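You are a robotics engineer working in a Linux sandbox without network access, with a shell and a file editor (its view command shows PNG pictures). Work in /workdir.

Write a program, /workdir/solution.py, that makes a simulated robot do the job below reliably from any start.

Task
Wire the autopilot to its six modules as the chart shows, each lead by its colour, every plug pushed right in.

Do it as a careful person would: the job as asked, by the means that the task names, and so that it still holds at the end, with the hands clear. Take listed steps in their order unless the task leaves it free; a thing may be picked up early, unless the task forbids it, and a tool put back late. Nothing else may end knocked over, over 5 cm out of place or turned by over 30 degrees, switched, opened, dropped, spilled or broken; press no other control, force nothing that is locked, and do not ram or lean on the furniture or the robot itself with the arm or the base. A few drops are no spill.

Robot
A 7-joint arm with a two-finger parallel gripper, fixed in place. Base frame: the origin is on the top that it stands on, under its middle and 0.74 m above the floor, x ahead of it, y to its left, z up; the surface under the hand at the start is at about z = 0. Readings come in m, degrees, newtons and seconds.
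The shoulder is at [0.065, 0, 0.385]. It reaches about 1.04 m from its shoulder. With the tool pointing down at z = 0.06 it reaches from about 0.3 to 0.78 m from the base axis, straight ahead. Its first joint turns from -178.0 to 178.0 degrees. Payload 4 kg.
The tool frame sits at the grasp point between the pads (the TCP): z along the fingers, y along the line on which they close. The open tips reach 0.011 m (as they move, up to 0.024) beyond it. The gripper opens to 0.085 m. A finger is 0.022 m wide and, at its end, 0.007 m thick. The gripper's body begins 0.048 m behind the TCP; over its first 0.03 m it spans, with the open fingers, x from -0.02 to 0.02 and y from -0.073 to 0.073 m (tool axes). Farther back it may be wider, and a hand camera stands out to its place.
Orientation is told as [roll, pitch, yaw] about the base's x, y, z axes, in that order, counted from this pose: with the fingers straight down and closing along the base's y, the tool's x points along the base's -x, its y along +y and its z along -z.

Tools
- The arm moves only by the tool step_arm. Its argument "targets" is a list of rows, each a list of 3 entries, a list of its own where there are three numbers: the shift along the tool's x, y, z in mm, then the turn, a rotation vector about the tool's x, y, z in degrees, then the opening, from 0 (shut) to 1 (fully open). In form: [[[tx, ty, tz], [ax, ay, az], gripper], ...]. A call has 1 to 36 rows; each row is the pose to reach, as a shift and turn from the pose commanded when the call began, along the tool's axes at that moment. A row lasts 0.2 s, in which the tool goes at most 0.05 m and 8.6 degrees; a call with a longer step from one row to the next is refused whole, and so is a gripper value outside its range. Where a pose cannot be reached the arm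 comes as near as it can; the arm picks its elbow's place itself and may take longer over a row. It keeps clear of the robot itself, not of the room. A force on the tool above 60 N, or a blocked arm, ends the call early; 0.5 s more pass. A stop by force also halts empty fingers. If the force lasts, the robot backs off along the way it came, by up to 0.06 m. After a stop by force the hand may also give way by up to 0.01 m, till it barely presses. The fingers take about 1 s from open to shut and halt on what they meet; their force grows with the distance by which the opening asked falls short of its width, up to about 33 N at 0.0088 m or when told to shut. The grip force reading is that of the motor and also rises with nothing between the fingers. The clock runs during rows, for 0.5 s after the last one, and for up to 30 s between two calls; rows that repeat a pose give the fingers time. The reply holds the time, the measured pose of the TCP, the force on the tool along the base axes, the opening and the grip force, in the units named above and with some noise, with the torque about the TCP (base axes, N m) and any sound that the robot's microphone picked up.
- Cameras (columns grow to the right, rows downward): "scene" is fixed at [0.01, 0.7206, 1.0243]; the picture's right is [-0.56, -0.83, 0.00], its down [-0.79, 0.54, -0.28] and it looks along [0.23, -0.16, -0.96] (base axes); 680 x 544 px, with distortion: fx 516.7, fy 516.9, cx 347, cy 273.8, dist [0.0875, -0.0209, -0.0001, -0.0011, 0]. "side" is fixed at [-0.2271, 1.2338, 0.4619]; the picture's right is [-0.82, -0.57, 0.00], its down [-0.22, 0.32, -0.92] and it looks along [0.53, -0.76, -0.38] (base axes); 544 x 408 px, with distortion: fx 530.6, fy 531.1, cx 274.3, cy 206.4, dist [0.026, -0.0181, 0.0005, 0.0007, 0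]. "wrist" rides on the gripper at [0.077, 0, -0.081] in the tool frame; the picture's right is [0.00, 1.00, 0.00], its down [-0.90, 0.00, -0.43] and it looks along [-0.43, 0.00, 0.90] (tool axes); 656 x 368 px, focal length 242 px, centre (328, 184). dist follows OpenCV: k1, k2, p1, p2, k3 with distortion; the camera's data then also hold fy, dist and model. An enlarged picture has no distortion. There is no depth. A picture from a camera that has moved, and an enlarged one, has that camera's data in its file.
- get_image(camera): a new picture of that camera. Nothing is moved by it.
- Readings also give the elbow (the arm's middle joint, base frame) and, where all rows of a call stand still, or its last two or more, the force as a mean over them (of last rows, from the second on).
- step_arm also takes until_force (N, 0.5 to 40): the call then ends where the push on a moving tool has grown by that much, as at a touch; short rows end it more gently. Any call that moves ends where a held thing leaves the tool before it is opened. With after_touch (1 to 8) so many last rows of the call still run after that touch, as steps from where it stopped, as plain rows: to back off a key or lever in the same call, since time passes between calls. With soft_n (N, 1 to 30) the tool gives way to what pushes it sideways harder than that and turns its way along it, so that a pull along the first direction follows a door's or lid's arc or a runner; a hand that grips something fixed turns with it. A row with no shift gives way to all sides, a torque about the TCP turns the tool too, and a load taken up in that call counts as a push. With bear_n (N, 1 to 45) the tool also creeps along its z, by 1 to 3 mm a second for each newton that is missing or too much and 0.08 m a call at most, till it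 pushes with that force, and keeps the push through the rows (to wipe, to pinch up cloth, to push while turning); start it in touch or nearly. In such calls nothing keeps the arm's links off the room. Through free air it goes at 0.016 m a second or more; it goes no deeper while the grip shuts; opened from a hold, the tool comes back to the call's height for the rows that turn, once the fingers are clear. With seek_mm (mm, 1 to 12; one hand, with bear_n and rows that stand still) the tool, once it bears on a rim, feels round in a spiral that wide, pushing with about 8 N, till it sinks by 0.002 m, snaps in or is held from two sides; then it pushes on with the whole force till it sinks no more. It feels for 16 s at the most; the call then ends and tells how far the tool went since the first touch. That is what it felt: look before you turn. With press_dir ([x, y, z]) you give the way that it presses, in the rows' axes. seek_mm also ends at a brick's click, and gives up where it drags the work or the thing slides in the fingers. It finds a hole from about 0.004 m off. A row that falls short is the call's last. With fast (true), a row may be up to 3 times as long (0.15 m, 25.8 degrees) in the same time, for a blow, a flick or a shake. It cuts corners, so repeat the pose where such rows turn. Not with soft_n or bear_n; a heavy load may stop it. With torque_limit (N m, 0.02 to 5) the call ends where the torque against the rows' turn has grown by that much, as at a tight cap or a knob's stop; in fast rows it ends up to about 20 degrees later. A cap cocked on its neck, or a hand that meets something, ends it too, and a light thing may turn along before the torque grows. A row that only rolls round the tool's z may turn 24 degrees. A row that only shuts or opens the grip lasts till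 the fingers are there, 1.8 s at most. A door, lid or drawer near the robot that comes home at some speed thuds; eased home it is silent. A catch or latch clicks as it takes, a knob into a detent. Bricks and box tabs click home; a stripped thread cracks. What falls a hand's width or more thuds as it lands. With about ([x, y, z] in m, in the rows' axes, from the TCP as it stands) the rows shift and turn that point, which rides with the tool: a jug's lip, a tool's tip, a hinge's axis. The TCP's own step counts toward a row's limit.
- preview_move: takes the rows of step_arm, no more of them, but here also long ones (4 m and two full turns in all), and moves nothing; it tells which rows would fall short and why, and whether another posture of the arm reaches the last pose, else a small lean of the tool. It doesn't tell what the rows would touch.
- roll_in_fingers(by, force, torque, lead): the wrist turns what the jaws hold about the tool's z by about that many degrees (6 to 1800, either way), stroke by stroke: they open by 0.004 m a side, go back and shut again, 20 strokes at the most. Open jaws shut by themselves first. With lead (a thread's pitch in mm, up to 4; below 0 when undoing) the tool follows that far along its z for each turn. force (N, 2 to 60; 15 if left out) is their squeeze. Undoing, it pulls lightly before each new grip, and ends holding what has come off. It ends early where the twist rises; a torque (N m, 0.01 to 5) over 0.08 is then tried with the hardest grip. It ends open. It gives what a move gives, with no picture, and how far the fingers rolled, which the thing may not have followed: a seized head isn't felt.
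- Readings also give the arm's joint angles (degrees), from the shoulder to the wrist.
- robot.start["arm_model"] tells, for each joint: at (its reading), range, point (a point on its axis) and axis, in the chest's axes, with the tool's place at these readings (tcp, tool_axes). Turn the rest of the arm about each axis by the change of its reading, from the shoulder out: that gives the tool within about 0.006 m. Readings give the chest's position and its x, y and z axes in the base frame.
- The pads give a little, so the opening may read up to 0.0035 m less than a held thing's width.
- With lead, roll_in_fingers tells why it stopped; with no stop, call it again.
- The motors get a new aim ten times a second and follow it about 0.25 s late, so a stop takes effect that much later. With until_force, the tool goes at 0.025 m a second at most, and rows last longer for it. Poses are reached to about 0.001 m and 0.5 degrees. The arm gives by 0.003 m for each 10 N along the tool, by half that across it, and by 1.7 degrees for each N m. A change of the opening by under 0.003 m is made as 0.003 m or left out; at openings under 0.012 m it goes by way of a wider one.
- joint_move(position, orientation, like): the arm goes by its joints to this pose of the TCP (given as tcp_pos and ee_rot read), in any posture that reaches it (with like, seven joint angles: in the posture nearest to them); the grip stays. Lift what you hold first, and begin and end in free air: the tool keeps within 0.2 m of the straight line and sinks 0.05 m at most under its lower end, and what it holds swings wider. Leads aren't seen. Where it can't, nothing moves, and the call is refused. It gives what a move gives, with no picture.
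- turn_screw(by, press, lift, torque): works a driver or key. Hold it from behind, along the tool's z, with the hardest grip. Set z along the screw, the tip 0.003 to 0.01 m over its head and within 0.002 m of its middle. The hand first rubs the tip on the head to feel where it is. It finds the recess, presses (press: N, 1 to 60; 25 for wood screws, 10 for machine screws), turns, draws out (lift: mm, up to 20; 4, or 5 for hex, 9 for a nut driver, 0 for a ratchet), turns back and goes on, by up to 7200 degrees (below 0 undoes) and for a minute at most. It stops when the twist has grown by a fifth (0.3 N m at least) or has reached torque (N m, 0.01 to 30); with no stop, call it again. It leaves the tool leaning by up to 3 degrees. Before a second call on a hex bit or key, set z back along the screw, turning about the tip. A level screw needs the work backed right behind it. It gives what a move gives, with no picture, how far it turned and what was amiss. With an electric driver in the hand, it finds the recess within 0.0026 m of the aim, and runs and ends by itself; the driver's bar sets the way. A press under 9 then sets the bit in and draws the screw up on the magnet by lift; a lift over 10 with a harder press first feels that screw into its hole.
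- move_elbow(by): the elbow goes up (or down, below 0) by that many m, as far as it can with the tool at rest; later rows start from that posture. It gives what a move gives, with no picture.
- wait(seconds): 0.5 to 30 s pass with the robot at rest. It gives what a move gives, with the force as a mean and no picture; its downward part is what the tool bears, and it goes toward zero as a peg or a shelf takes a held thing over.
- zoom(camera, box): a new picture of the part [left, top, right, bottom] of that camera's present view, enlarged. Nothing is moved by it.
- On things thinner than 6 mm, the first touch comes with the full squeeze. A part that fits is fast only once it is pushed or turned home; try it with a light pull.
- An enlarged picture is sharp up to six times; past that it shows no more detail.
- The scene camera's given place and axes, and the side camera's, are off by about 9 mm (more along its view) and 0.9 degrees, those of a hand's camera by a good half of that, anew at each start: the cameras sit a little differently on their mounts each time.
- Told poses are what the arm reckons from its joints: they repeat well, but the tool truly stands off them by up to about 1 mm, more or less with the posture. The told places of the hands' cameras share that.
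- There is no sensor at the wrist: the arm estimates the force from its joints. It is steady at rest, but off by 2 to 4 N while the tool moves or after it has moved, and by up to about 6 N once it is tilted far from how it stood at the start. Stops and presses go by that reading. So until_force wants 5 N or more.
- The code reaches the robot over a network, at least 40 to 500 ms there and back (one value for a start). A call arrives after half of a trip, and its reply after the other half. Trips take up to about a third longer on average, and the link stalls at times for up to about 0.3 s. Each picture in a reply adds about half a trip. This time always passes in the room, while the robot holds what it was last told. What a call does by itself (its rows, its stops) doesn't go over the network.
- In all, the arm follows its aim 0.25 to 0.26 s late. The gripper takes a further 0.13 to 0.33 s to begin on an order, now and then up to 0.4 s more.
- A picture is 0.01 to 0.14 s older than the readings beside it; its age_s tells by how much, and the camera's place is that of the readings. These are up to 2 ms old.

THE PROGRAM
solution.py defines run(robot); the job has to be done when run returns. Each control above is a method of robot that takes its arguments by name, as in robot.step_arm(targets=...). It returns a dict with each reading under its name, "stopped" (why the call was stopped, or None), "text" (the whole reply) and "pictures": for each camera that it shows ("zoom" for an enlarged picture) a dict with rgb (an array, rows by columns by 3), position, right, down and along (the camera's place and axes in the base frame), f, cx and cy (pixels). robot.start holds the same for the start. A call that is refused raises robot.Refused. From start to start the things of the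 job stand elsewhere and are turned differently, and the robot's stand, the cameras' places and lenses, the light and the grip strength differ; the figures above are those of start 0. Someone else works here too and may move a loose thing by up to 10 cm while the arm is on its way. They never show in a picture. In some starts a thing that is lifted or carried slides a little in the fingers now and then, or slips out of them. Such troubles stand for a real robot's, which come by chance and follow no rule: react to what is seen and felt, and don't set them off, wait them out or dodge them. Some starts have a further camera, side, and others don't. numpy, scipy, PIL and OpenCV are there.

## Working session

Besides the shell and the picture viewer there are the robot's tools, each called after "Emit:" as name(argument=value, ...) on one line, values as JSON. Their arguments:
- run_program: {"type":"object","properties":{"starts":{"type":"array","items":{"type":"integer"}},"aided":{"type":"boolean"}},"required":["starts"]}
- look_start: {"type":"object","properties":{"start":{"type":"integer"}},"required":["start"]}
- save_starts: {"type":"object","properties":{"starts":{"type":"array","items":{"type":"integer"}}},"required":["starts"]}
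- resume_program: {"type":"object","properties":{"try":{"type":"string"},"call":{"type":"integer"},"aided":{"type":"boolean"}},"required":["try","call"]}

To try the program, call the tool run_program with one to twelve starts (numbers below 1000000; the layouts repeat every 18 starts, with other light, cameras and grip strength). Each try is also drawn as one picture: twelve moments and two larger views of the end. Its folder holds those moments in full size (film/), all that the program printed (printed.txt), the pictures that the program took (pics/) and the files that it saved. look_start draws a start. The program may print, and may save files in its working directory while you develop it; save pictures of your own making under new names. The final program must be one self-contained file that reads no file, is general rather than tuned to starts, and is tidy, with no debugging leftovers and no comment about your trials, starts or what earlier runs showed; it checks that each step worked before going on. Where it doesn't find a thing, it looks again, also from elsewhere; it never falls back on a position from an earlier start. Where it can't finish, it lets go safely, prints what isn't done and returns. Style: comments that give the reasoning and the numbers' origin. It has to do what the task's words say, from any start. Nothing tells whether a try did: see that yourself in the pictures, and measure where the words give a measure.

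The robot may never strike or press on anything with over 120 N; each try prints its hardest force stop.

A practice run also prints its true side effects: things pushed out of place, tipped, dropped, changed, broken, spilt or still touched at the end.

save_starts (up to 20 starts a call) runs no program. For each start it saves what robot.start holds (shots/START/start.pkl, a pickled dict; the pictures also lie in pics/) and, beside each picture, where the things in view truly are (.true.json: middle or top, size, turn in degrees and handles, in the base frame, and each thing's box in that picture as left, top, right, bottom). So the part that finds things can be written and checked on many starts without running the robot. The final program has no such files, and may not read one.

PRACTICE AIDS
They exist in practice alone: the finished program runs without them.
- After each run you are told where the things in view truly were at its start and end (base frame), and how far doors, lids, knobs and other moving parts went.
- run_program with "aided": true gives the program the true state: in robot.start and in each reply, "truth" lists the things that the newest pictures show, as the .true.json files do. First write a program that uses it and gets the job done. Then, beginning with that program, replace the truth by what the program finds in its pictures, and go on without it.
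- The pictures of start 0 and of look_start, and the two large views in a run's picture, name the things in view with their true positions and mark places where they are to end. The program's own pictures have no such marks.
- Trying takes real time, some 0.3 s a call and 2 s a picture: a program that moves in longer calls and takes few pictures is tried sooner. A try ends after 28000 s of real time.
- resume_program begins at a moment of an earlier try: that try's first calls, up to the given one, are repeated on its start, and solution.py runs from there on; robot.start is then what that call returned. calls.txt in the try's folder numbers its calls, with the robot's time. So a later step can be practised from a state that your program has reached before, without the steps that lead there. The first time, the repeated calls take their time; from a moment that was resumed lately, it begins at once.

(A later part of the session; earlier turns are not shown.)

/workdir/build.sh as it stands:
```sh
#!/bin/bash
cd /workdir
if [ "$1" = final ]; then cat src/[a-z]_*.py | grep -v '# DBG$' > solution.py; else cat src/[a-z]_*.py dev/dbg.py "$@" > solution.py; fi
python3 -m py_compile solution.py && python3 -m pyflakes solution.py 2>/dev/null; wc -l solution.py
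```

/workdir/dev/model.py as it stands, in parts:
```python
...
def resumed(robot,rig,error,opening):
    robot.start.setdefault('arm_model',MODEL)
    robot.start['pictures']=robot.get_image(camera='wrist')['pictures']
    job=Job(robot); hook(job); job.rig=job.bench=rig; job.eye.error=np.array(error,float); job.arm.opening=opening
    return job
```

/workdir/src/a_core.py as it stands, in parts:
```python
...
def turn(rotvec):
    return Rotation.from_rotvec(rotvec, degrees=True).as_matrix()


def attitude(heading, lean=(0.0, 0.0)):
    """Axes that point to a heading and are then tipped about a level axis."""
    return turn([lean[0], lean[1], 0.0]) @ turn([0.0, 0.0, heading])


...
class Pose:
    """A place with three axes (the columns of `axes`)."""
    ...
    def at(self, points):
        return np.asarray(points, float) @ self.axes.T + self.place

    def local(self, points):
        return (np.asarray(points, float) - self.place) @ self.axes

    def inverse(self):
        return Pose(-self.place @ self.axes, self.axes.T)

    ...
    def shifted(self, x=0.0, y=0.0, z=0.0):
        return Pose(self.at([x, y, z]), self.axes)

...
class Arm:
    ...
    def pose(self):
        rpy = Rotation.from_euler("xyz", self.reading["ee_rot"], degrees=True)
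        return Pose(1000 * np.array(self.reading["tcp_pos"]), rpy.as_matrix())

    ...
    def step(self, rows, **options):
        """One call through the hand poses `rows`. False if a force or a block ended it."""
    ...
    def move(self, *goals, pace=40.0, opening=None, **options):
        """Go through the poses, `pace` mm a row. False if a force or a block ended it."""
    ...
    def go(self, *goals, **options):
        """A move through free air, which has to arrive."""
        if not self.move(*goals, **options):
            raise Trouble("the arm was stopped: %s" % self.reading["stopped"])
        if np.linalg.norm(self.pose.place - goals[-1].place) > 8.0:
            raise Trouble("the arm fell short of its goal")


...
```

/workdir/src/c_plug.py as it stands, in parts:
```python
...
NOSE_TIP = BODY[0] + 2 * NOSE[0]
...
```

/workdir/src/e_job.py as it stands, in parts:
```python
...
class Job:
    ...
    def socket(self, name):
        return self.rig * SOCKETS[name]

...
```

```bash
cd /workdir; cat src/e_job.py; cat dev/dbg.py dev/model.py dev/e6.py dev/off.py dev/va.py
```

```text
# ------------------------------------------------------------------ the job

# The plug in the hand's frame. The tips stay 1.3 mm above its underside, and the
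# fingers' front edge 2.5 mm behind the body's, clear of the socket.
GRIP = Pose([3.5, 0.0, -20.3], np.eye(3))
HOME = 7.0              # how deep the nose goes into a socket
GIVE = 0.65             # mm by which the arm yields to each newton across the tool
OVER_ALL = 110.0        # at this TCP height over the sockets the tips clear the antenna
HANGING = 300.0         # and at this one a whole lead, 250 mm long, does
ANTENNA = vec(-2.0, 150.0, 48.0)
WIRING = [("blue", "CAM", "CAMERA"), ("green", "I2C", "RANGE"), ("yellow", "RC IN", "RECEIVER"),
          ("white", "GPS port", "GPS"), ("red", "TELEM", "MODEM"), ("purple", "MOTOR", "ESC")]


def inward(name):
    """1 if the middle of the plate is to a socket's left, else -1."""
    return np.sign(SOCKETS[name].local([0, 0, 0])[1])


class Job:
    def __init__(self, robot):
        self.arm = Arm(robot)
        self.eye = Eye(robot, self.arm)
        self.rig = None       # the plate, which is loose
        self.bench = None     # where it stood at first, amid the mat and before the chart
        self.seated = {}      # socket -> colour of the plug that is home in it

    # ---- getting about

    def above(self, place, heading, height):
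        """A hand pose over a place, at a height over the sockets, clear of the robot."""
        out = (place - self.arm.shoulder)[:2]
        out *= max(1.0, 280.0 / np.linalg.norm(out))
        return self.arm.within_reach(vec(*(self.arm.shoulder[:2] + out), self.rig.place[2] + height), heading)

    def travel(self, goal, **options):
        """Up, across and down, over everything on the plate."""
        here, level = self.arm.pose, self.rig.place[2]
        path = [self.above(pose.place, pose.heading, OVER_ALL) for pose in (here, goal)
                if pose.place[2] < level + OVER_ALL - 10]
        self.arm.go(*path, goal, **options)

    # ---- the rig

    def find_rig(self):
        rig, score = search_rig(self.eye.look("scene"), vec(300, 0, 0), 800, np.arange(0, 360, 3), 5.0)
        here = self.arm.pose
        self.arm.go(Pose([*rig.at([10, 0, 0])[:2], max(here.place[2], 300)], rig.axes), rig.shifted(10, 0, 200))
        self.rig, score = search_rig(self.eye.look(), rig.place, 60, rig.heading + np.arange(-8, 8.1, 1), 2.0)
        log("coarse", pr(self.rig), score)  # DBG
        shots = []
        for x, y, z, heading, middle, radius in ((90, 0, 75, 0, (87, 0), 12), (15, 0, 60, 0, (87, 0), 10),
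                                                 (-10, -100, 70, -90, (-10, -117), 12),
                                                 (-10, 100, 90, 90, (-10, 117), 8)):
            self.arm.go(self.rig * Pose([x, y, z], attitude(heading)))
            view = self.eye.zoom(self.rig.at([*middle, 0]), 200)
            seen = sightings(view, self.rig, radius)
            if seen:
                shots.append((view, seen))
                self.rig, self.eye.error = adjust(shots, self.rig, self.eye.error)
            log(list(seen), pr(self.rig), self.eye.error)  # DBG
        over = self.rig * Pose([0, 0, PLATE_Z + TIP + 10], attitude(90))
        self.arm.go(over.raised(40), over, opening=20.0)
        if self.arm.move(over.raised(-20), pace=1.0, until_force=5):
            raise Trouble("the plate was not felt")
        height = self.arm.pose.place[2] - TIP - PLATE_Z
        self.arm.go(over.raised(40))
        self.rig, self.eye.error = adjust(shots, self.rig, self.eye.error, height)
        self.bench = self.bench or self.rig
        log("rig", pr(self.rig), self.eye.error, height)  # DBG

    def socket(self, name):
        return self.rig * SOCKETS[name]

    # ---- finding a plug

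    def free(self, points):
        """Where a loose plug can be: not in the autopilot, a module, a socket or the chart."""
        x, y, _ = np.moveaxis(self.rig.local(points), -1, 0)
        taken = (abs(x - 110) < 28) & (abs(y) < 96) | (abs(x + 10) < 80) & (abs(abs(y) - 139) < 26)
        x, y, _ = np.moveaxis(self.bench.local(points), -1, 0)
        taken |= (x > 165) & (abs(y) < 220)
        for name in self.seated:
            taken |= np.linalg.norm((points - self.socket(name).at([-10, 0, 0]))[..., :2], axis=-1) < 13
        return ~taken

    def awkwardness(self, plug):
        """How far a plug lies outside the ring in which the upright hand works well."""
        out = np.linalg.norm((plug.place - self.arm.shoulder)[:2])
        return max(0.0, out - 700.0) + 3 * max(0.0, 330.0 - out)

    def spot(self, colour, place, across, least):
        ground = vec(*place[:2], self.rig.place[2] + MAT_Z + BODY[2])
        view = self.eye.zoom(ground, across)
        found = spot_plugs(view, colour, ground, across / 2, self.free)
        log("spot", colour, [(round(s, 2), pr(self.rig.inverse() * p).round()) for s, p in found if s > 0.1])  # DBG
        dump("spot", view=vd(view), colour=colour, ground=ground, across=across, rig=pd(self.rig))  # DBG
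        return [plug for score, plug in found if score > least]

    def hints(self, colour, port):
        """Places where a loose plug of a colour seems to be, the likeliest first."""
        if port is not None:
            yield self.socket(port) * Pose([-212, 92 * inward(port), 0], attitude(180 - 33 * inward(port)))
        for x, y, heading in ((10, 0, 0), (-60, 0, 180), (0, 200, 0), (0, -200, 0)):
            self.travel(self.above(self.bench.at([x, y, 0]), self.bench.heading + heading, 250), opening=FULL_OPENING)
            yield from sorted(self.spot(colour, self.bench.at([x, y, 0]), 950, 0.18), key=self.awkwardness)

    def locate(self, colour, port):
        for hint in self.hints(colour, port):
            self.travel(self.above(hint.at([40, 0, 0]), hint.heading, OVER_ALL), opening=FULL_OPENING)
            for plug in self.spot(colour, hint.place, 260, 0.22)[:1]:
                views = []
                for side in (55, -55):
                    self.arm.go(self.above(plug.at([10, side, 0]), plug.heading, 50))
                    views.append(self.eye.zoom(plug.place, 80))
                guess = plug  # DBG
                plug = fit_plug(views, plug, [2.5, 2.5, 3, 8, 8, 8], (1.2, 0.6, 0.3, 0.15))
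                sure = [likeness(view, plug, colour, 0.3) for view in views]
                log("plug", colour, pr(self.rig.inverse() * plug), sure)  # DBG
                dump("plug", views=[vd(v) for v in views], colour=colour, guess=pd(guess), plug=pd(plug))  # DBG
                if max(sure) > 0.35:
                    return plug
        raise Trouble("no loose %s plug is to be seen" % colour)

    # ---- handling a plug

    def pick(self, plug):
        pitch = np.degrees(np.arcsin(-plug.axes[2, 0]))
        hand = Pose(plug.place, attitude(plug.heading) @ turn([0, pitch, 0])) * GRIP.inverse()
        opening = 30.0
        if not self.arm.reaches(hand):
            opening = 21.0
            hand = self.arm.within_reach(plug.place, plug.heading, GRIP.place)
            lowest = min(hand.at([x, y, -TIP])[2] for x in (-11, 11) for y in (-17.5, 17.5))
            hand = self.arm.within_reach(plug.place + UP * (plug.place[2] - 4.5 - lowest), plug.heading, GRIP.place)
        self.arm.go(hand.shifted(z=30), opening=opening)
        self.arm.go(hand.shifted(z=10), pace=15.0)
        self.arm.settle(hand.shifted(z=10), 0.5)
        self.arm.move(hand, pace=4.0)
        self.arm.settle(hand, 0.4)
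        at = self.arm.pose
        width = self.arm.grip(0.0)
        log("grip", width, "lean", hand.tilt, pr(hand.inverse() * at), self.arm.force)  # DBG
        if not 11.5 < width < 15.5:
            raise Trouble("the fingers did not close on the plug's sides")
        held = at.inverse() * plug
        return Pose([held.place[0], 0.0, held.place[2]], np.eye(3))

    def aiming_pose(self, name):
        """Over a socket and to its inner side, where neither fingers nor cable hide it."""
        return self.socket(name).shifted(-12, 24 * inward(name), 80)

    def bring_lead(self, name):
        here, end = self.arm.pose, self.aiming_pose(name)
        self.arm.go(*(self.above(here.at([-back, 0, 0]), here.heading, height)
                      for back, height in ((5, 40), (30, 110), (90, 200), (130, HANGING))), pace=30.0)
        line = Pose(end.place, attitude(end.heading - 19 * inward(name)))
        path = [self.above(line.at([-back, 0, 0]), line.heading, height)
                for back, height in ((170, HANGING), (170, 225), (120, 185), (60, 135), (18, 95))]
        self.arm.go(path[0], pace=30.0)
        self.arm.go(*path[1:], end, pace=14.0)

    def bring_end(self, name, port):
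        here = self.arm.pose
        toward = self.socket(port).place - here.place
        self.arm.go(*(self.above(here.place + share * toward, here.heading, height)
                      for share, height in ((0.02, 25), (0.15, 70))),
                    self.aiming_pose(name), pace=20.0)

    def aim(self, name, colour, held):
        socket = self.socket(name)
        hand = self.arm.pose
        view = self.eye.zoom(hand.at([0, -10 * inward(name), -35]), 100)
        seen = sightings(view, self.rig, 6.0)
        plug = fit_plug([view], hand * held, [0.7, 0.3, 0.7, 1, 3, 1], (0.8, 0.4, 0.2))
        now = hand.inverse() * plug
        log("aim", name, "w", self.arm.width, "held", pr(held)[:3], "->", pr(now), likeness(view, plug, colour, 0.3))  # DBG
        dump("aim", view=vd(view), colour=colour, name=name, hand=pd(hand), held=pd(held), rig=pd(self.rig), plug=pd(plug))  # DBG
        if self.arm.width < 11.5:
            raise Trouble("the plug slipped out")
        if not seen:
            raise Trouble("no socket is where it should be")
        shifts = {other: view.on_level(pixel, socket.place[2]) - self.socket(other).place for other, pixel in seen.items()}
        log("   shifts", {k: v @ socket.axes for k, v in shifts.items()})  # DBG
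        shift = np.median(list(shifts.values()), 0)
        self.rig = Pose(self.rig.place + shift, self.rig.axes)
        return Pose([now.place[0], 0, now.place[2]], np.eye(3))

    def push(self, name, held):
        arm, socket = self.arm, self.socket(name)
        mouth = socket.shifted(-NOSE_TIP) * held.inverse()
        arm.go(mouth.shifted(-6, 0, 45), mouth.shifted(-6, 0, 20), pace=15.0)
        arm.go(mouth.shifted(-4, 0, 8), mouth.shifted(-3), pace=4.0)
        for lift in (0.0, 1.2, -1.2):
            arm.settle(mouth.shifted(-3, 0, lift))
            start, sent, clicked = mouth.local(arm.pose.place)[0], 0.0, False
            for depth, force in ((2.5, 8), (HOME, 13), (HOME, 17), (HOME, 21)):
                more = depth - start + GIVE * force - sent
                rows = int(more / 1.5) + 1
                reply = arm.step(np.outer(np.minimum(np.arange(1, rows + 2) / rows, 1), [more, 0, 0]))
                sent += more
                reached = mouth.local(arm.pose.place)[0]
                clicked |= "snap" in str(reply.get("heard"))
                log("   push", lift, sent, pr(mouth.inverse() * arm.pose), arm.force @ socket.axes, reply.get("heard"), reply["stopped"])  # DBG
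                if clicked or reached < 1.0:
                    break
            back = sent - (reached - start) - 1.0 if clicked else sent
            arm.step(np.outer([0.25, 0.5, 0.75, 1, 1], [-back, 0, 0]))
            log("   eased", pr(mouth.inverse() * arm.pose), arm.force @ socket.axes)  # DBG
            if clicked:
                return
        raise Trouble("the plug did not click into " + name)

    def let_go(self):
        self.arm.grip(21.0)
        here = self.arm.pose
        self.arm.go(here.shifted(z=12), here.shifted(z=50), pace=12.0)

    def connect(self, colour, name, port):
        held = self.pick(self.locate(colour, port))
        if port is None:
            self.bring_lead(name)
        else:
            self.bring_end(name, port)
        self.push(name, self.aim(name, colour, held))
        self.let_go()
        self.seated[name] = colour
        dump("after", view=vd(self.eye.zoom(self.socket(name).place, 100)), name=name, colour=colour, rig=pd(self.rig))  # DBG


def run(robot):
    job = Job(robot)
    hook(job)  # DBG
    job.find_rig()
    for colour, port, module in WIRING:
        try:
            job.connect(colour, port, None)
            job.connect(colour, module, port)
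        except Trouble as trouble:
            print("TROUBLE", colour, trouble)
            job.let_go()
    job.travel(job.rig.shifted(10, 0, 250), opening=FULL_OPENING)
    dump("end", view=vd(job.eye.look()), rig=pd(job.rig))  # DBG
    print("seated", job.seated)


import pickle as _pk
_J=[None,0]
_LF=open('log.txt','w'); _CF=open('moves.txt','w')
def hook(job):
    _J[0]=job
    arm=job.arm; step=arm.step
    def logged(shifts,**o):
        p=arm.pose; t0=arm.reading['time_s']; ok=step(shifts,**o); r=arm.reading
        print('%6.1f %4.1fs %2d rows'%(r['time_s'],r['time_s']-t0,len(shifts)),'miss',arm.pose.place-shifts[-1].place,'at',arm.pose.place,'h %.1f t %.1f'%(arm.pose.heading,arm.pose.tilt),'F',arm.force,'w %.1f'%arm.width,'q',np.round(r['joint angles']).astype(int),r.get('heard',''),r['stopped'] or '',*[l for l in r['text'].split('\n') if not l.startswith(('time_s','tcp_pos','ee_rot','contact_f','wrist_t','grip_w','finger_f','joint a','elbow','chest','mean f','joints allow','heard'))],file=_CF,flush=True)
        return ok
    arm.step=logged
def _f(a):
    if isinstance(a,(float,np.floating)): return '%.2f'%a
    if isinstance(a,(list,tuple)): return '['+', '.join(_f(x) for x in a)+']'
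    if isinstance(a,dict): return '{'+', '.join(k+':'+_f(x) for k,x in a.items())+'}'
    return str(a)
def log(*a):
    r=_J[0].arm.reading
    print('%6.1f'%r['time_s'],*[_f(x) for x in a],file=_LF,flush=True)
def dump(name,/,**k):
    _J[1]+=1
    k['q']=_J[0].arm.reading['joint angles']; k['t']=_J[0].arm.reading['time_s']
    _pk.dump(k,open('d%03d_%s.pkl'%(_J[1],name),'wb'))
def vd(view):
    return dict(rgb=view.rgb.astype(np.uint8),told=(view.told.place,view.told.axes),cam=(view.camera.place,view.camera.axes),focal=view.focal,centre=view.centre)
def pd(p): return (p.place,p.axes)
def pr(p): return np.r_[p.place,Rotation.from_matrix(p.axes).as_rotvec(degrees=True)]
np.set_printoptions(precision=1,suppress=True,linewidth=200)
MODEL={'point':[[0.06, 0.0, -0.1283], [0.0654, -0.0005, 0.0], [0.0797, 0.0919, 0.1886], [0.0814, 0.1843, 0.3777], [0.0525, 0.357, 0.2645], [0.0409, 0.445, 0.2067], [0.0408, 0.4451, 0.0393]],'tcp': [0.0408, 0.4452, -0.1028]}
def resumed(robot,rig,error,opening):
    robot.start.setdefault('arm_model',MODEL)
    robot.start['pictures']=robot.get_image(camera='wrist')['pictures']
    job=Job(robot); hook(job); job.rig=job.bench=rig; job.eye.error=np.array(error,float); job.arm.opening=opening
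    return job
def run(robot):
    job=resumed(robot,Pose([301,400,30.7],attitude(0)),[-1.56,-0.7,-2.01,-0.08,-0.42,0.79],0)
    arm=job.arm; rig=job.rig; s=job.socket('MODEM'); held=GRIP
    start=arm.pose; print(pr(rig.inverse()*start))
    def P(x,y,z,h): return rig*Pose([x,y,z],attitude(h))
    def pic(n):
        v=View(robot.get_image(camera='side')['pictures']['side']); u,w=v.project(rig.at([0,40,10]))
        z=robot.zoom(camera='side',box=[int(u-60),int(w-45),int(u+60),int(w+45)])['pictures']['zoom']; dump('side',view=vd(View(z)),name=n)
    pre=s.shifted(-9-NOSE_TIP)*held.inverse()
    up=Pose(start.place+[8,3,45],attitude(start.heading))
    arm.go(start.raised(20),up,pace=15)
    for n,path in (('J',[P(-80,-15,45,90),P(-10,0,45,90),pre.shifted(-20,0,15)]),
                   ('J2',[P(-70,-30,45,90),P(0,-45,40,90),pre.shifted(-20,0,15)]),
                   ('high',[P(-70,-20,90,90),P(-10,0,110,90),pre.shifted(-40,0,50)])):
        arm.go(*path[:2],pace=20); pic(n+' mid')
        arm.go(path[2],pre,pace=15); pic(n+' end')
        dump('wrist',view=vd(job.eye.zoom(arm.pose.at([-20,0,-20]),250)),name=n)
        arm.go(*path[::-1],up,pace=25)
import pickle,json,time,sys,glob
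sys.path.insert(0,'/workdir/dev'); from mont import mont
exec(''.join(open(f).read() for f in sorted(glob.glob('/workdir/src/[a-z]_*.py'))))
np.set_printoptions(precision=2,suppress=True,linewidth=200)
def mkview(d):
    v=View.__new__(View); v.rgb=d['rgb'].astype('f'); v.told=Pose(*d['told']); v.camera=Pose(*d['cam']); v.focal=d['focal']; v.centre=d['centre']; v.dist=None; return v
def L(f): return pickle.load(open(f,'rb'))
def draw(v,pose,gamma=1,col=(255,0,255),im=None):
    if im is None: im=np.ascontiguousarray((255*(v.rgb[:,:,::-1]/255)**gamma).astype('u1'))
    for p in v.project(pose.at(silhouette(pose.local(v.camera.place))[0])): cv2.circle(im,tuple(int(round(x*16)) for x in p),20,col,-1,cv2.LINE_AA,4)
    return im
def pr(p): return np.r_[p.place,Rotation.from_matrix(p.axes).as_rotvec(degrees=True)]
exec(open('/workdir/dev/off.py').read())
ims=[]
for f in sys.argv[1:]:
    d=L(f)
    vs=d['views'] if 'views' in d else [d['view']]
    for x in vs:
        v=mkview(x)
        im=np.ascontiguousarray((255*(v.rgb[:,:,::-1]/255)**0.7).astype('u1'))
        if 'plug' in d: draw(v,Pose(*d['plug']),im=im)
        cv2.putText(im,f.split('runs/')[-1][:-4]+' '+str(d.get('name','')),(4,16),0,.5,(255,0,255),1)
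        ims.append(im)
mont(ims,'/workdir/tmp/m.png',3)
```

View /workdir/start0/pics/000_scene.png

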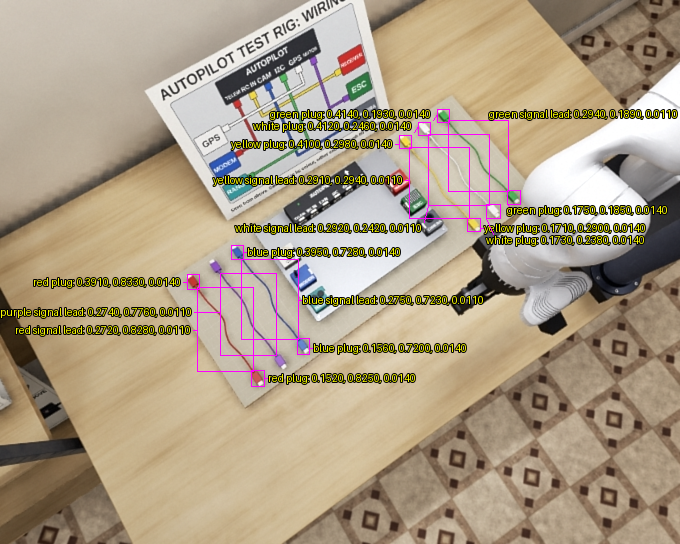

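```bash
cd /workdir; ls runs/013_start8 | head -100 | tr '\n' ' '; echo; head -70 runs/013_start8/log.txt; cat tmp/ch.py; ls shots/0 shots/0/pics; nproc; free -g
```

```text
calls.txt d001_spot.pkl d002_spot.pkl d003_plug.pkl d004_aim.pkl d005_after.pkl d006_spot.pkl d007_plug.pkl d008_aim.pkl d009_after.pkl d010_spot.pkl d011_spot.pkl d012_plug.pkl d013_aim.pkl d014_after.pkl d015_spot.pkl d016_plug.pkl d017_aim.pkl d018_after.pkl d019_spot.pkl d020_spot.pkl d021_plug.pkl d022_aim.pkl d023_after.pkl d024_spot.pkl d025_plug.pkl d026_aim.pkl d027_after.pkl d028_spot.pkl d029_spot.pkl d030_plug.pkl d031_aim.pkl d032_after.pkl d033_spot.pkl d034_plug.pkl d035_aim.pkl d036_after.pkl d037_spot.pkl d038_spot.pkl d039_plug.pkl d040_aim.pkl d041_after.pkl d042_spot.pkl d043_plug.pkl d044_aim.pkl d045_after.pkl d046_spot.pkl d047_spot.pkl d048_plug.pkl d049_aim.pkl d050_after.pkl d051_spot.pkl d052_plug.pkl d053_aim.pkl d054_after.pkl d055_end.pkl film film.png log.txt moves.txt pics printed.txt solution.py 
  10.3 coarse [ 526. -183.   30.    0.    0.   41.] 0.67
  11.8 [TELEM, RC IN] [ 530.3 -180.    31.8    0.     0.    43.9] [ 0.  -0.3  0.3  0.  -0.   0. ]
  12.9 [RC IN, CAM, I2C, GPS port] [ 534.3 -179.9   32.     0.     0.    44.3] [-2.   0.7  1.1 -0.7  0.  -0.4]
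  20.9 [RECEIVER] [ 530.2 -185.    31.2    0.     0.    44.5] [-2.9 -5.  -1.1 -0.6  0.1 -0.7]
  26.8 [GPS, MODEM, RANGE] [ 530.  -185.2   31.1    0.     0.    44.8] [-2.6 -5.3 -1.1 -0.6  0.  -0.8]
  32.8 rig [ 530.  -185.2   30.9    0.     0.    44.8] [-2.6 -5.4 -0.9 -0.6  0.  -0.8] 30.90
  36.2 spot blue [[0.40, [-115.  214.  -17.   -4.    2. -180.]], [0.33, [115. 214. -16.   2.  -1.   2.]]]
  40.2 spot blue [[0.70, [116. 215. -17.  -3.  -3.  -0.]]]
  43.2 plug blue [116.1 215.3 -17.5   0.2  -0.2   0. ] [0.70, 0.73]
  51.2 grip 14.10 lean 0.22 [-0.5 -0.4  0.   0.3  0.1  0.1] [ 0.5 -1.6  0.9]
  62.9 aim CAM w 14.10 held [  4.    0.  -20.3] -> [  4.7   0.2 -20.6   0.3  -0.    0.1] 0.31
  62.9    shifts {RC IN:[ 0.5  0.1 -0. ], CAM:[ 0.5  0.1 -0. ], I2C:[ 0.5 -0.3 -0. ], GPS port:[ 0.5  0.1 -0. ]}
  69.9    push 0.00 10.76 [ 2.7 -0.5 -0.6  0.5  0.6 -0.2] [-10.3   0.1   1.1] None None
  71.8    push 0.00 18.51 [ 8.4 -0.8 -0.3  0.2  1.  -0.2] [-14.   -0.5   1.1] snap None
  73.4    eased [ 8.3 -0.8 -0.4  0.1  0.5  0.1] [-6.2 -2.4 -1.2]
  83.1 spot blue [[0.68, [-137.  -65.  -17.    4.    1. -146.]]]
  86.5 plug blue [-136.3  -64.5  -15.7    7.8    3.5 -146. ] [0.66, 0.66]
  97.6 grip 14.10 lean 6.40 [-0.9  0.1  0.8  0.4 -0.1  0.3] [ 0.2 -1.2  1. ]
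 100.5 aim CAMERA w 14.10 held [  4.4   0.  -21.1] -> [  3.7  -0.2 -22.5   0.5   0.8  -0.6] 0.43
 100.5    shifts {ESC:[ 0.1 -0.4  0. ], CAMERA:[ 0.3 -0.4  0. ]}
 108.9    push 0.00 10.25 [ 3.  -0.  -0.8 -0.   0.9  0.2] [-8.5 -2.2  2.6] None None
 110.8    push 0.00 18.00 [ 8.6  0.3 -0.9 -0.1  1.1  0.3] [-12.8  -2.5   4.9] snap None
 112.4    eased [ 8.3  0.2 -1.   0.1  0.4  0.2] [-2.9  0.1 -0.7]
 123.6 spot green [[0.38, [-115. -319.  -17.   -2.    5. -180.]], [0.36, [ 116. -320.  -17.    3.   -2.   -3.]]]
 131.6 spot green [[0.63, [-115. -320.  -17.    4.   -0.  180.]]]
 134.7 plug green [-115.1 -320.6  -16.7    0.1    0.6  179.9] [0.66, 0.63]
 143.3 grip 14.70 lean 10.50 [-0.7  0.3 -0.2  0.1 -0.3 -0.2] [ 0.  -1.4  0.1]
 158.1 aim I2C w 14.40 held [  4.1   0.  -22.5] -> [  3.2   0.4 -23.   -0.2   2.2  -0.2] 0.25
 158.1    shifts {RC IN:[ 0.1  0.1 -0. ], I2C:[0.1 0.1 0. ], GPS port:[0.1 0.2 0. ]}
 166.1    push 0.00 9.98 [ 1.8 -0.3  0.7  0.1  0.4 -0.5] [-9.  -1.2  1.8] None None
 168.1    push 0.00 17.73 [ 2.5 -0.5  0.9  0.3  1.2 -0.7] [-19.1   0.7   4.9] None None
 169.2    push 0.00 20.33 [ 3.7 -0.8  0.5  0.2  1.2 -0.7] [-20.8   1.5   5. ] None None
 170.4    push 0.00 22.93 [ 9.9 -0.7  0.4  0.1  1.  -0.7] [-16.6   0.6   4.3] snap None
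 171.9    eased [ 9.4 -0.6  0.3 -0.3  0.  -0.4] [-4.8 -2.6  0.7]
 179.8 spot green [[0.64, [-139.   61.  -17.   -2.   -0.  149.]]]
 182.4 plug green [-139.    60.1  -16.6   -7.7    2.2  149.2] [0.67, 0.58]
 192.2 grip 14.10 lean 5.91 [-0.3 -0.2 -0.1 -0.1 -0.2  0.2] [ 0.7 -1.2  1.1]
 195.3 aim RANGE w 14.10 held [  3.7   0.  -20.2] -> [  3.9   0.7 -20.5  -0.6   1.3  -0. ] 0.41
 195.3    shifts {MODEM:[-0.1  0.1  0. ], RANGE:[-0.1  0.2  0. ]}
 203.8    push 0.00 10.56 [ 2.2 -0.2  0.1  0.3  0.9 -0.1] [-9.8  2.7 -2.5] None None
 205.8    push 0.00 18.31 [ 7.9 -0.5 -0.1  0.2  1.1 -0.2] [-13.4   1.8  -3.7] snap None
 207.3    eased [ 7.7 -0.6 -0.2  0.2  0.4 -0. ] [-5.4  1.4 -1.1]
 213.3 spot yellow [[0.32, [-115. -216.  -17.    2.    2. -180.]], [0.26, [ 116. -216.  -17.   -1.   -0.    3.]]]
 221.2 spot yellow [[0.69, [-116. -215.  -17.   -2.    2. -180.]]]
 224.6 plug yellow [-115.5 -215.3  -16.5    0.8    0.   179.9] [0.54, 0.70]
 230.6 grip 14.10 lean 0.54 [-0.1  0.3  0.2 -0.2 -0.1  0. ] [-1.3 -1.8  1.4]
 244.2 aim RC IN w 14.10 held [  3.6   0.  -20.5] -> [  3.2   0.3 -21.2  -0.1   1.1  -0.4] 0.41
 244.2    shifts {TELEM:[0.7 0.2 0. ], RC IN:[0.7 0.3 0. ]}
 252.6    push 0.00 10.25 [ 1.5 -0.3 -0.   0.3  0.7 -0. ] [-11.5  -1.6   3. ] None None
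 254.5    push 0.00 18.00 [ 7.2 -0.8  0.1  0.4  0.8  0.1] [-14.6   0.    4.3] snap None
 256.1    eased [ 7.  -0.7 -0.   0.2  0.2  0.1] [-5.6 -1.8  1.1]
 265.6 spot yellow [[0.68, [-135.  -43.  -17.    2.    1. -146.]]]
 268.5 plug yellow [-134.5  -43.   -16.4    6.5    2.4 -145.8] [0.74, 0.59]
 276.5 grip 14.10 lean 5.21 [-0.1  0.6  0.1  0.2 -0.2  0.1] [-0.7 -1.5  1.9]
 279.7 aim RECEIVER w 14.10 held [  3.6   0.  -20.4] -> [  2.6   0.  -22.1   0.3   0.1  -1.2] 0.54
 279.7    shifts {RECEIVER:[-0.2 -0.3  0. ], ESC:[-0.1 -0.2  0. ]}
 288.0    push 0.00 9.90 [ 3.1  0.7 -1.5 -0.3  0.8  0.2] [-6.9 -3.3  2.2] None None
 290.0    push 0.00 17.65 [ 8.4  0.5 -1.4 -0.3  0.7 -0. ] [-11.5  -4.6   2.8] snap None
 291.5    eased [ 8.3  0.5 -1.5 -0.1  0.2 -0.2] [-3.5 -2.7 -1. ]
 302.4 spot white [[0.26, [-116. -268.  -17.    2.   -1.  180.]], [0.26, [ 117. -268.  -16.    2.    2.   -3.]], [0.25, [ 244. -236.  -17.    1.    1.  -30.]], [0.18, [ 78.  29. -17.  -0.   0.   1.]], [0.16, [-90.  84. -17.   3.   3.  91.]], [0.16, [ 79.  -1. -17.  -0.   1.  -1.]], [0.16, [-16.  -7. -17.  -2.  -0.  15.]]]
 311.1 spot white [[0.68, [-116. -267.  -17.    1.   -4.  179.]]]
 315.2 plug white [-115.2 -267.7  -16.8    0.1    0.2  179.8] [0.67, 0.68]
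 325.8 grip 14.10 lean 1.50 [ 0.2  0.8  0.  -0.3  0.   0.2] [-0.  -1.8 -0.3]
 340.5 aim GPS port w 14.10 held [  3.3   0.  -20. ] -> [  3.3   0.3 -20.3  -0.    0.4   0. ] 0.44
 340.5    shifts {GPS port:[ 0.3 -0.2  0. ], MOTOR:[ 0.3 -0.2 -0. ]}
 349.0    push 0.00 10.72 [ 2.4 -0.2 -0.   0.2  0.6 -0.3] [-9.6 -1.7  2.7] None None
 350.9    push 0.00 18.47 [ 8.2 -0.4 -0.   0.3  0.8 -0.2] [-13.2  -0.6   3.8] snap None
 352.5    eased [ 8.2 -0.4 -0.1  0.1  0.3 -0.2] [-5.5 -2.3  1.2]
 360.0 spot white [[0.69, [-139.   34.  -17.   -4.    3.  151.]], [0.16, [-91. 153. -17.   2.   1.  91.]], [0.11, [-91. 121. -17.  -2.   1. -90.]]]
 364.4 plug white [-138.3   33.6  -15.5   -8.3    2.1  150.9] [0.70, 0.67]
exec(open('dev/off.py').read())
err=np.array([-1.56,-0.7,-2.01,-0.08,-0.42,0.79]); rig=Pose([300,400,30.8],np.eye(3))
vs=[View(L(f'runs/003_start4/v{k}.pkl')['pic'],err) for k in (21,22)]+[mkview(L('runs/013_start4/d060_end.pkl')['view'])]
def chart(x,lean): return rig*Pose([x,0,-27],turn([0,lean-90,0]))
xs=np.arange(330,-10,-1.);ys=np.arange(230,-230,-1.)
def rect(v,c): return v.sample(grid(c,xs,ys)).transpose(1,0,2)
best=[]
for x in np.arange(156,180,2):
  for lean in np.arange(26,46,1):
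    a,b,c=[cv2.GaussianBlur(rect(v,chart(x,lean)),(0,0),1.5) for v in vs]
    n=lambda p,q:np.corrcoef(p.ravel(),q.ravel())[0,1]
    best.append((n(a[130:320,130:330],b[130:320,130:330])+n(a[210:320,150:310],c[210:320,150:310]),x,lean))
print(sorted(best)[-4:]); _,x,lean=max(best)
im=cv2.resize(rect(vs[0],chart(x,lean))[:,:,::-1].astype('u1'),None,fx=2,fy=2)
for u in range(0,331,20): cv2.putText(im,str(u),(0,int((330-u)*2)+4),0,.4,(255,0,255)); cv2.line(im,(30,(330-u)*2),(40,(330-u)*2),(255,0,255))
for w in range(-220,221,20): cv2.putText(im,str(w),(int((230-w)*2)-10,12),0,.35,(255,0,255)); cv2.line(im,((230-w)*2,14),((230-w)*2,24),(255,0,255))
cv2.imwrite('tmp/m.png',im)
top=rect(vs[0],chart(x,lean))
for name in ('red','green','blue','teal','dark','yellow','purple'):
    m=(colour_map(top,name)>.5).astype('u1'); m=cv2.morphologyEx(m,cv2.MORPH_OPEN,np.ones((8,8)))
    n,_,st,c=cv2.connectedComponentsWithStats(m)
    print(name,[(round(330-(s[1]+s[3]/2)),round(230-(s[0]+s[2]/2)),int(s[3]),int(s[2])) for s in st[1:]])
shots/0:
pics
start.pkl

shots/0/pics:
000_scene.json
000_scene.png
000_scene.true.json
000_side.json
000_side.png
000_side.true.json
000_wrist.json
000_wrist.png
000_wrist.true.json
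2
               total        used        free      shared  buff/cache   available
Mem:               3           0           3           0           0           3
Swap:              0           0           0
```

```bash
cd /workdir; python3 tmp/ch.py; cat shots/0/pics/000_scene.true.json | head -c 2500; cat dev/mont.py
```

```text
[(np.float64(1.7780787998828353), np.int64(172), np.int64(28)), (np.float64(1.7782742080483542), np.int64(172), np.int64(27)), (np.float64(1.7798182470919692), np.int64(174), np.int64(27)), (np.float64(1.7811098722800025), np.int64(174), np.int64(26))]
red [(206, 78, 14, 12), (180, -156, 15, 53), (157, -157, 16, 52), (119, 120, 12, 13)]
green [(206, -18, 15, 13), (110, -158, 39, 53), (60, 122, 12, 15)]
blue [(206, 14, 13, 11), (124, 154, 14, 52), (100, 154, 15, 53), (44, -126, 10, 14)]
teal [(66, 156, 13, 53), (40, 156, 15, 53)]
dark [(276, 164, 108, 132), (272, -66, 117, 324)]
yellow [(205, 46, 10, 9), (161, -124, 8, 11)]
purple [(206, -82, 13, 11), (104, -124, 11, 14)]
{"time_s": 0.0, "things": [{"name": "red signal lead", "centre": [0.272, 0.828, 0.011], "corners": [[0.17, 0.825, 0.014], [0.17, 0.825, 0.014], [0.374, 0.832, 0.014], [0.374, 0.832, 0.014]], "top_z": 0.014, "box": [197, 287, 253, 371]}, {"name": "red plug", "centre": [0.391, 0.833, 0.014], "size": [0.014, 0.01, 0.027], "yaw": 92.0, "tilt": 90, "foot_top_z": [0.009, 0.019], "box": [187, 274, 199, 289]}, {"name": "red plug", "centre": [0.152, 0.825, 0.014], "size": [0.014, 0.01, 0.027], "yaw": 92.0, "tilt": 90, "foot_top_z": [0.009, 0.019], "box": [251, 370, 264, 386]}, {"name": "yellow signal lead", "centre": [0.291, 0.294, 0.011], "corners": [[0.189, 0.291, 0.014], [0.189, 0.291, 0.014], [0.393, 0.298, 0.014], [0.393, 0.298, 0.014]], "top_z": 0.014, "box": [409, 147, 469, 218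]}, {"name": "yellow plug", "centre": [0.41, 0.298, 0.014], "size": [0.014, 0.01, 0.027], "yaw": 92.0, "tilt": 90, "foot_top_z": [0.009, 0.019], "box": [399, 135, 411, 148]}, {"name": "yellow plug", "centre": [0.171, 0.29, 0.014], "size": [0.014, 0.01, 0.027], "yaw": 92.0, "tilt": 90, "foot_top_z": [0.009, 0.019], "box": [467, 218, 480, 231]}, {"name": "blue signal lead", "centre": [0.275, 0.723, 0.011], "corners": [[0.173, 0.72, 0.014], [0.173, 0.72, 0.014], [0.377, 0.728, 0.014], [0.377, 0.728, 0.014]], "top_z": 0.014, "box": [241, 259, 298, 339]}, {"name": "blue plug", "centre": [0.395, 0.728, 0.014], "size": [0.014, 0.01, 0.027], "yaw": 92.0, "tilt": 90, "foot_top_z": [0.009, 0.019], "box": [231, 245, 243, 259]}, {"name": "blue plug", "centre": [0.156, 0.72, 0.014], "size": [0.014, 0.01, 0.027], "yaw": 92.0, "tilt": 90, "foot_top_z": [0.009, 0.019], "box": [297, 338, 309, 354]}, {"name": "green signal lead", "centre": [0.294, 0.189, 0.011], "corners": [[0.193, 0.186, 0.014], [0.193, 0.186, 0.014], [0.396, 0.193, 0.014], [0.396, 0.193, 0.014]], "top_z": 0.014, "box": [448, 120, 508, 191]}, {"name": "green plug", "centre": [0.414, 0.193, 0.014], "size": [0.014, 0.01, 0.027], "yaw": 92.0, "tilt": 90, "foot_top_z": [0.009, 0.019], "box": [437, 109, 449, 122]}, {"name": "green plug", "centre": [0.175, 0.185, 0.014], "size": [0.014, 0.01, 0.027], "yaw": 92.0, "tilt": 90, "foot_top_z": [0.009, 0.019], "box": [507, 190, 520, 204]}, {"name": "white signal lead", "centre": [0.292, 0.242, 0.011], "corners": [[0.191, 0.239, 0.014], [0.191, 0.239, 0.014], [0.395, 0.246, 0.014], [0.395, 0.246, 0.014]], "top_z": 0.014, "box": [428, 134, 489, 205]}, {"name": "white plug", "centre": [0.412, 0.246, import sys,glob,cv2,numpy as np,os
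def mont(files,out,cols=3,size=None):
    ims=[]
    for f in files:
        im=cv2.imread(f) if isinstance(f,str) else f
        if size: im=cv2.resize(im,size,interpolation=cv2.INTER_AREA)
        if isinstance(f,str): cv2.putText(im,os.path.basename(f)[:-4],(4,16),0,.55,(255,0,255),2)
        ims.append(im)
    H=max(i.shape[0] for i in ims);W=max(i.shape[1] for i in ims)
    rows=(len(ims)+cols-1)//cols
    M=np.zeros((rows*H,cols*W,3),np.uint8)
    for k,im in enumerate(ims):
        r,c=divmod(k,cols); M[r*H:r*H+im.shape[0],c*W:c*W+im.shape[1]]=im
    cv2.imwrite(out,M)
if __name__=='__main__':
    mont(sys.argv[3:],sys.argv[1],int(sys.argv[2]))
```

View /workdir/tmp/m.png

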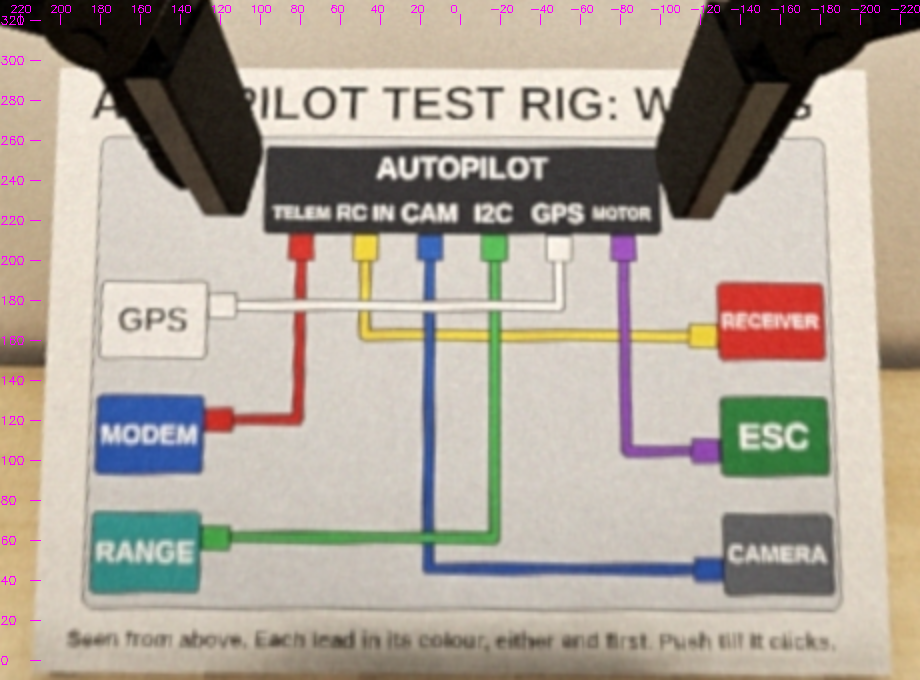

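```bash
cd /workdir; python3 dev/va.py runs/013_start8/d004_aim.pkl runs/013_start8/d008_aim.pkl runs/013_start8/d013_aim.pkl runs/013_start8/d031_aim.pkl runs/013_start8/d035_aim.pkl runs/013_start8/d054_after.pkl; ls runs/014_start4/*.pkl; sed -n 1,12p runs/013_start8/moves.txt | cut -c1-260
```

```text
runs/014_start4/d001_low.pkl
runs/014_start4/d002_low.pkl
   5.4  5.4s 21 rows miss [-0.2  0.5  0.6] at [519.6  -1.5 282.5] h -167.3 t 0.1 F [ 0.1 -1.3  1. ] w 85.1 q [ 3 27  5 95 -3 58 16]   joints allow a turn about the tool's z of: [250.0, -220.0]
  10.3  4.9s 21 rows miss [ 0.8 -0.4 -0.7] at [ 517.  -178.2  230. ] h 42.1 t 0.1 F [ 0.6 -0.5  0.7] w 85.1 q [  4  40  42  93 -30  59 -91]   joints allow a turn about the tool's z of: [110.0, -340.0]
  11.8  1.5s  4 rows miss [ 0.5  0.4 -0.2] at [ 594.4 -123.6  104.8] h 41.0 t 0.4 F [-1.3 -1.8  0.5] w 85.1 q [  7  56  36  85 -38  51 -98]   joints allow a turn about the tool's z of: [90.0, -340.0]
  12.9  1.1s  2 rows miss [-0.9 -0.1  0.3] at [ 540.2 -169.7   92.1] h 43.6 t 0.4 F [ 0.3 -0.3  0.5] w 85.1 q [  0  54  32  95 -39  44 -85]   joints allow a turn about the tool's z of: [110.0, -340.0]
  17.8  4.9s 21 rows miss [ 0.6 -0.3  0. ] at [ 575.9 -224.8   98.2] h -149.0 t 0.1 F [-0.3 -0.8  0.3] w 85.1 q [-28  55  -8  81   9  45  48]   joints allow a turn about the tool's z of: [270.0, -160.0]
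  20.9  3.1s 13 rows miss [ 0.2 -0.3 -0.1] at [ 597.9 -259.   101.8] h -45.5 t 0.1 F [-0.4 -0.6  1.8] w 85.1 q [-41  62 -33  71  36  56 138]   joints allow a turn about the tool's z of: [360.0, -50.0]
  25.9  5.0s 21 rows miss [0.3 0.3 1.3] at [ 465.8 -132.4  120.8] h 150.0 t 0.2 F [ 0.5 -2.6  0.5] w 85.1 q [-12  41   9 110 -12  30  -1]   joints allow a turn about the tool's z of: [220.0, -250.0]
  26.8  0.9s  2 rows miss [-0.  -0.5 -1. ] at [ 453.2 -120.8  121.5] h 134.3 t 0.1 F [ 0.3 -3.1  1.1] w 85.1 q [ -8  40  13 113 -17  29 -12]   joints allow a turn about the tool's z of: [210.0, -260.0]
  28.5  1.7s  5 rows miss [0.1 0.8 0.7] at [ 530.1 -184.4   52.3] h 135.0 t 0.1 F [-0.1 -1.9  1.9] w 20.0 q [-14  55  12  95 -18  33  -9]   joints allow a turn about the tool's z of: [200.0, -250.0]
  31.9  3.4s 21 rows miss [-0.1  0.4  9.8] at [ 529.9 -184.8   41.4] h 134.9 t 0.1 F [ 0.  -1.3  1.8] w 19.5 q [-15  56  11  94 -18  32  -9]  stopped in row 14: the force on the tool changed by as much as was asked; the commanded pose now lies on the row's lin
  32.8  0.9s  2 rows miss [-0.4 -0.4  0.3] at [ 529.6 -185.6   91.9] h 134.9 t 0.2 F [-0.5 -0.9 -1.6] w 20.0 q [-14  50  13  95 -16  37 -10]   joints allow a turn about the tool's z of: [200.0, -250.0]
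  36.2  3.4s 14 rows miss [0.2 0.4 0.6] at [ 537.2 -177.8  281.5] h 44.6 t 0.4 F [-0.7 -2.1 -0.2] w 85.1 q [  4  38  43  86 -27  67 -92]   joints allow a turn about the tool's z of: [110.0, -340.0]
```

View /workdir/tmp/m.png

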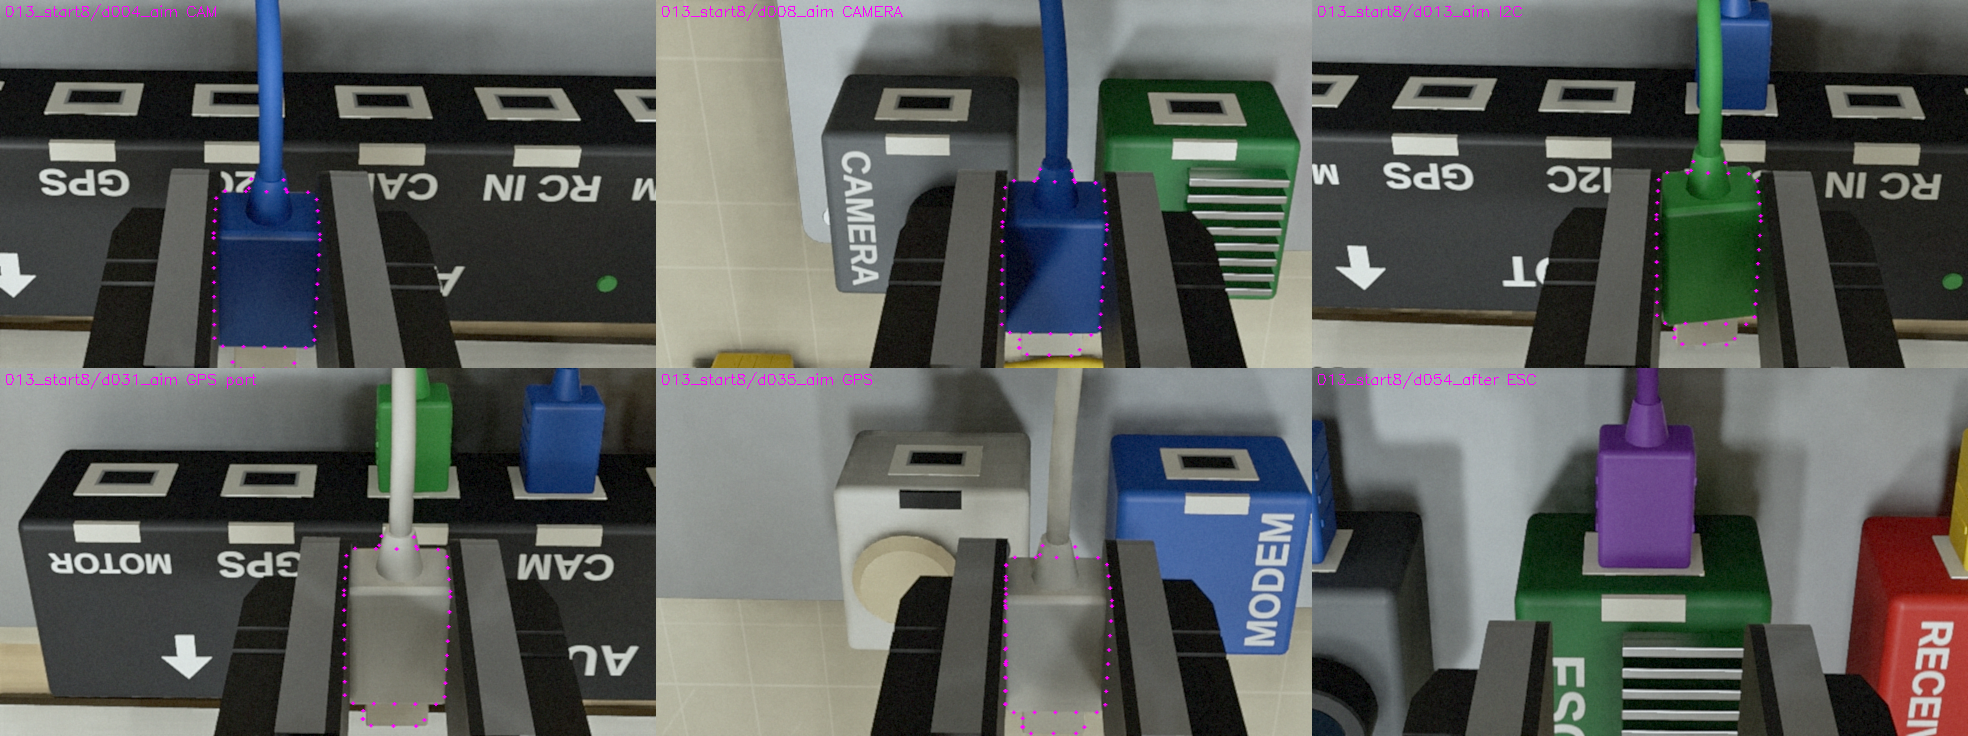

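```bash
cd /workdir; grep -n "aim CAM " runs/013_start4/log.txt | head -2; sed -n 1,16p runs/013_start4/log.txt | cut -c1-200
cat > dev/e6.py <<'E'
def run(robot):
    job=resumed(robot,Pose([300,400,30.8],attitude(0)),[-1.56,-0.7,-2.01,-0.08,-0.42,0.79],0)
    arm=job.arm; s=job.socket('CAM'); held=Pose([3.6,0,-20.4],np.eye(3))
    def hand(d,y=0,z=0,p=0): return (s*Pose([d,y,z],turn([0,p,0]))).shifted(-NOSE_TIP)*held.inverse()
    def tip(): return s.local((arm.pose*held).at([NOSE_TIP,0,0]))
    def rep(n,t0):
        r=arm.reading; print(n,'%.1fs'%(r['time_s']-t0),tip(),arm.force,r.get('heard'),'|',r['stopped'],'|',[l for l in r['text'].split('\n') if not l.startswith(('time_s','tcp_pos','ee_rot','contact_f','wrist_t','grip_w','finger_f','joint a','elbow','chest','mean f','joints allow','heard','stopped'))])
    arm.go(hand(-6,0,30),hand(-4,0,8),hand(-3),pace=10)
    for mode,y,z in (('u',0,0),('u',0,2.5),('u',1,-1),('s',0,0),('s',0,2.5),('s',2.5,-2),('s',-2,3),('u',0,0)):
        arm.in_free_air=True
        arm.go(hand(-3,y,z),pace=4); arm.in_free_air=False; t0=arm.reading['time_s']
        if mode=='u':
            arm.move(hand(19,y,z),pace=1.5,until_force=16)
        else:
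            arm.step([arm.commanded]*3,bear_n=16,seek_mm=4,press_dir=[-1,0,0]); arm.commanded=arm.pose
        rep('%s %s %s'%(mode,y,z),t0); t0=arm.reading['time_s']
        arm.move(arm.pose.shifted(-22),pace=4); rep('   back',t0)
E
./build.sh dev/model.py dev/e6.py
```

```text
11:  69.0 aim CAM w 13.90 held [  4.4   0.  -20.6] -> [  5.1  -0.4 -20.4   0.    0.6   0.2] 0.22
   3.5 coarse [301. 402.  30.   0.   0.  -1.] 0.64
   5.2 [TELEM, RC IN, CAM, I2C, GPS port, MOTOR] [301.6 401.3  29.1   0.    0.    0.8] [ 0.   0.1 -0.2 -0.  -0.1 -0. ]
   6.5 [RC IN, CAM, I2C, GPS port] [300.1 401.3  28.9   0.    0.   -0.4] [-0.5 -1.  -0.6  0.1 -0.6  1. ]
   9.9 [RECEIVER, ESC, CAMERA] [299.9 400.3  28.9   0.    0.   -0.4] [-1.6 -1.2 -0.5  0.1 -0.6  1. ]
  16.0 [GPS, MODEM, RANGE] [300.1 400.1  29.    0.    0.   -0.5] [-1.6 -1.  -0.6  0.1 -0.6  1.1]
  22.3 rig [300.1 400.1  30.7   0.    0.   -0.5] [-1.6 -0.3 -2.2  0.1 -0.6  1.1] 30.70
  30.8 spot blue [[0.41, [-115.  214.  -17.    2.   -4.  179.]], [0.34, [115. 213. -16.   2.  -1.   0.]]]
  38.8 spot blue [[0.66, [-119.  215.  -17.   -5.   -4. -180.]]]
  42.2 plug blue [-118.   215.   -16.9    0.    -1.3  180. ] [0.68, 0.24]
  53.6 grip 13.90 lean 0.02 [-0.9 -0.3  0.3  0.1 -0.1  0.1] [ 0.6 -1.1  0.1]
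  69.0 aim CAM w 13.90 held [  4.4   0.  -20.6] -> [  5.1  -0.4 -20.4   0.    0.6   0.2] 0.22
  69.0    shifts {RC IN:[0.5 0.3 0. ], CAM:[ 0.5  0.3 -0. ], GPS port:[0.5 0.1 0. ]}
  78.3    push 0.00 10.68 [ 1.6  0.4  0.3 -0.1  0.2  0.6] [-6.4 -2.2  1.9] None None
  80.3    push 0.00 18.43 [ 7.   0.8  0.5 -0.   0.6  0.3] [-11.5  -2.1   3.2] snap None
  82.0    eased [6.8 0.7 0.5 0.2 0.  0.2] [-2.6 -0.3  0.1]
  90.0 spot blue [[0.71, [-135.  -65.  -17.    2.    2. -143.]]]
873 solution.py
```

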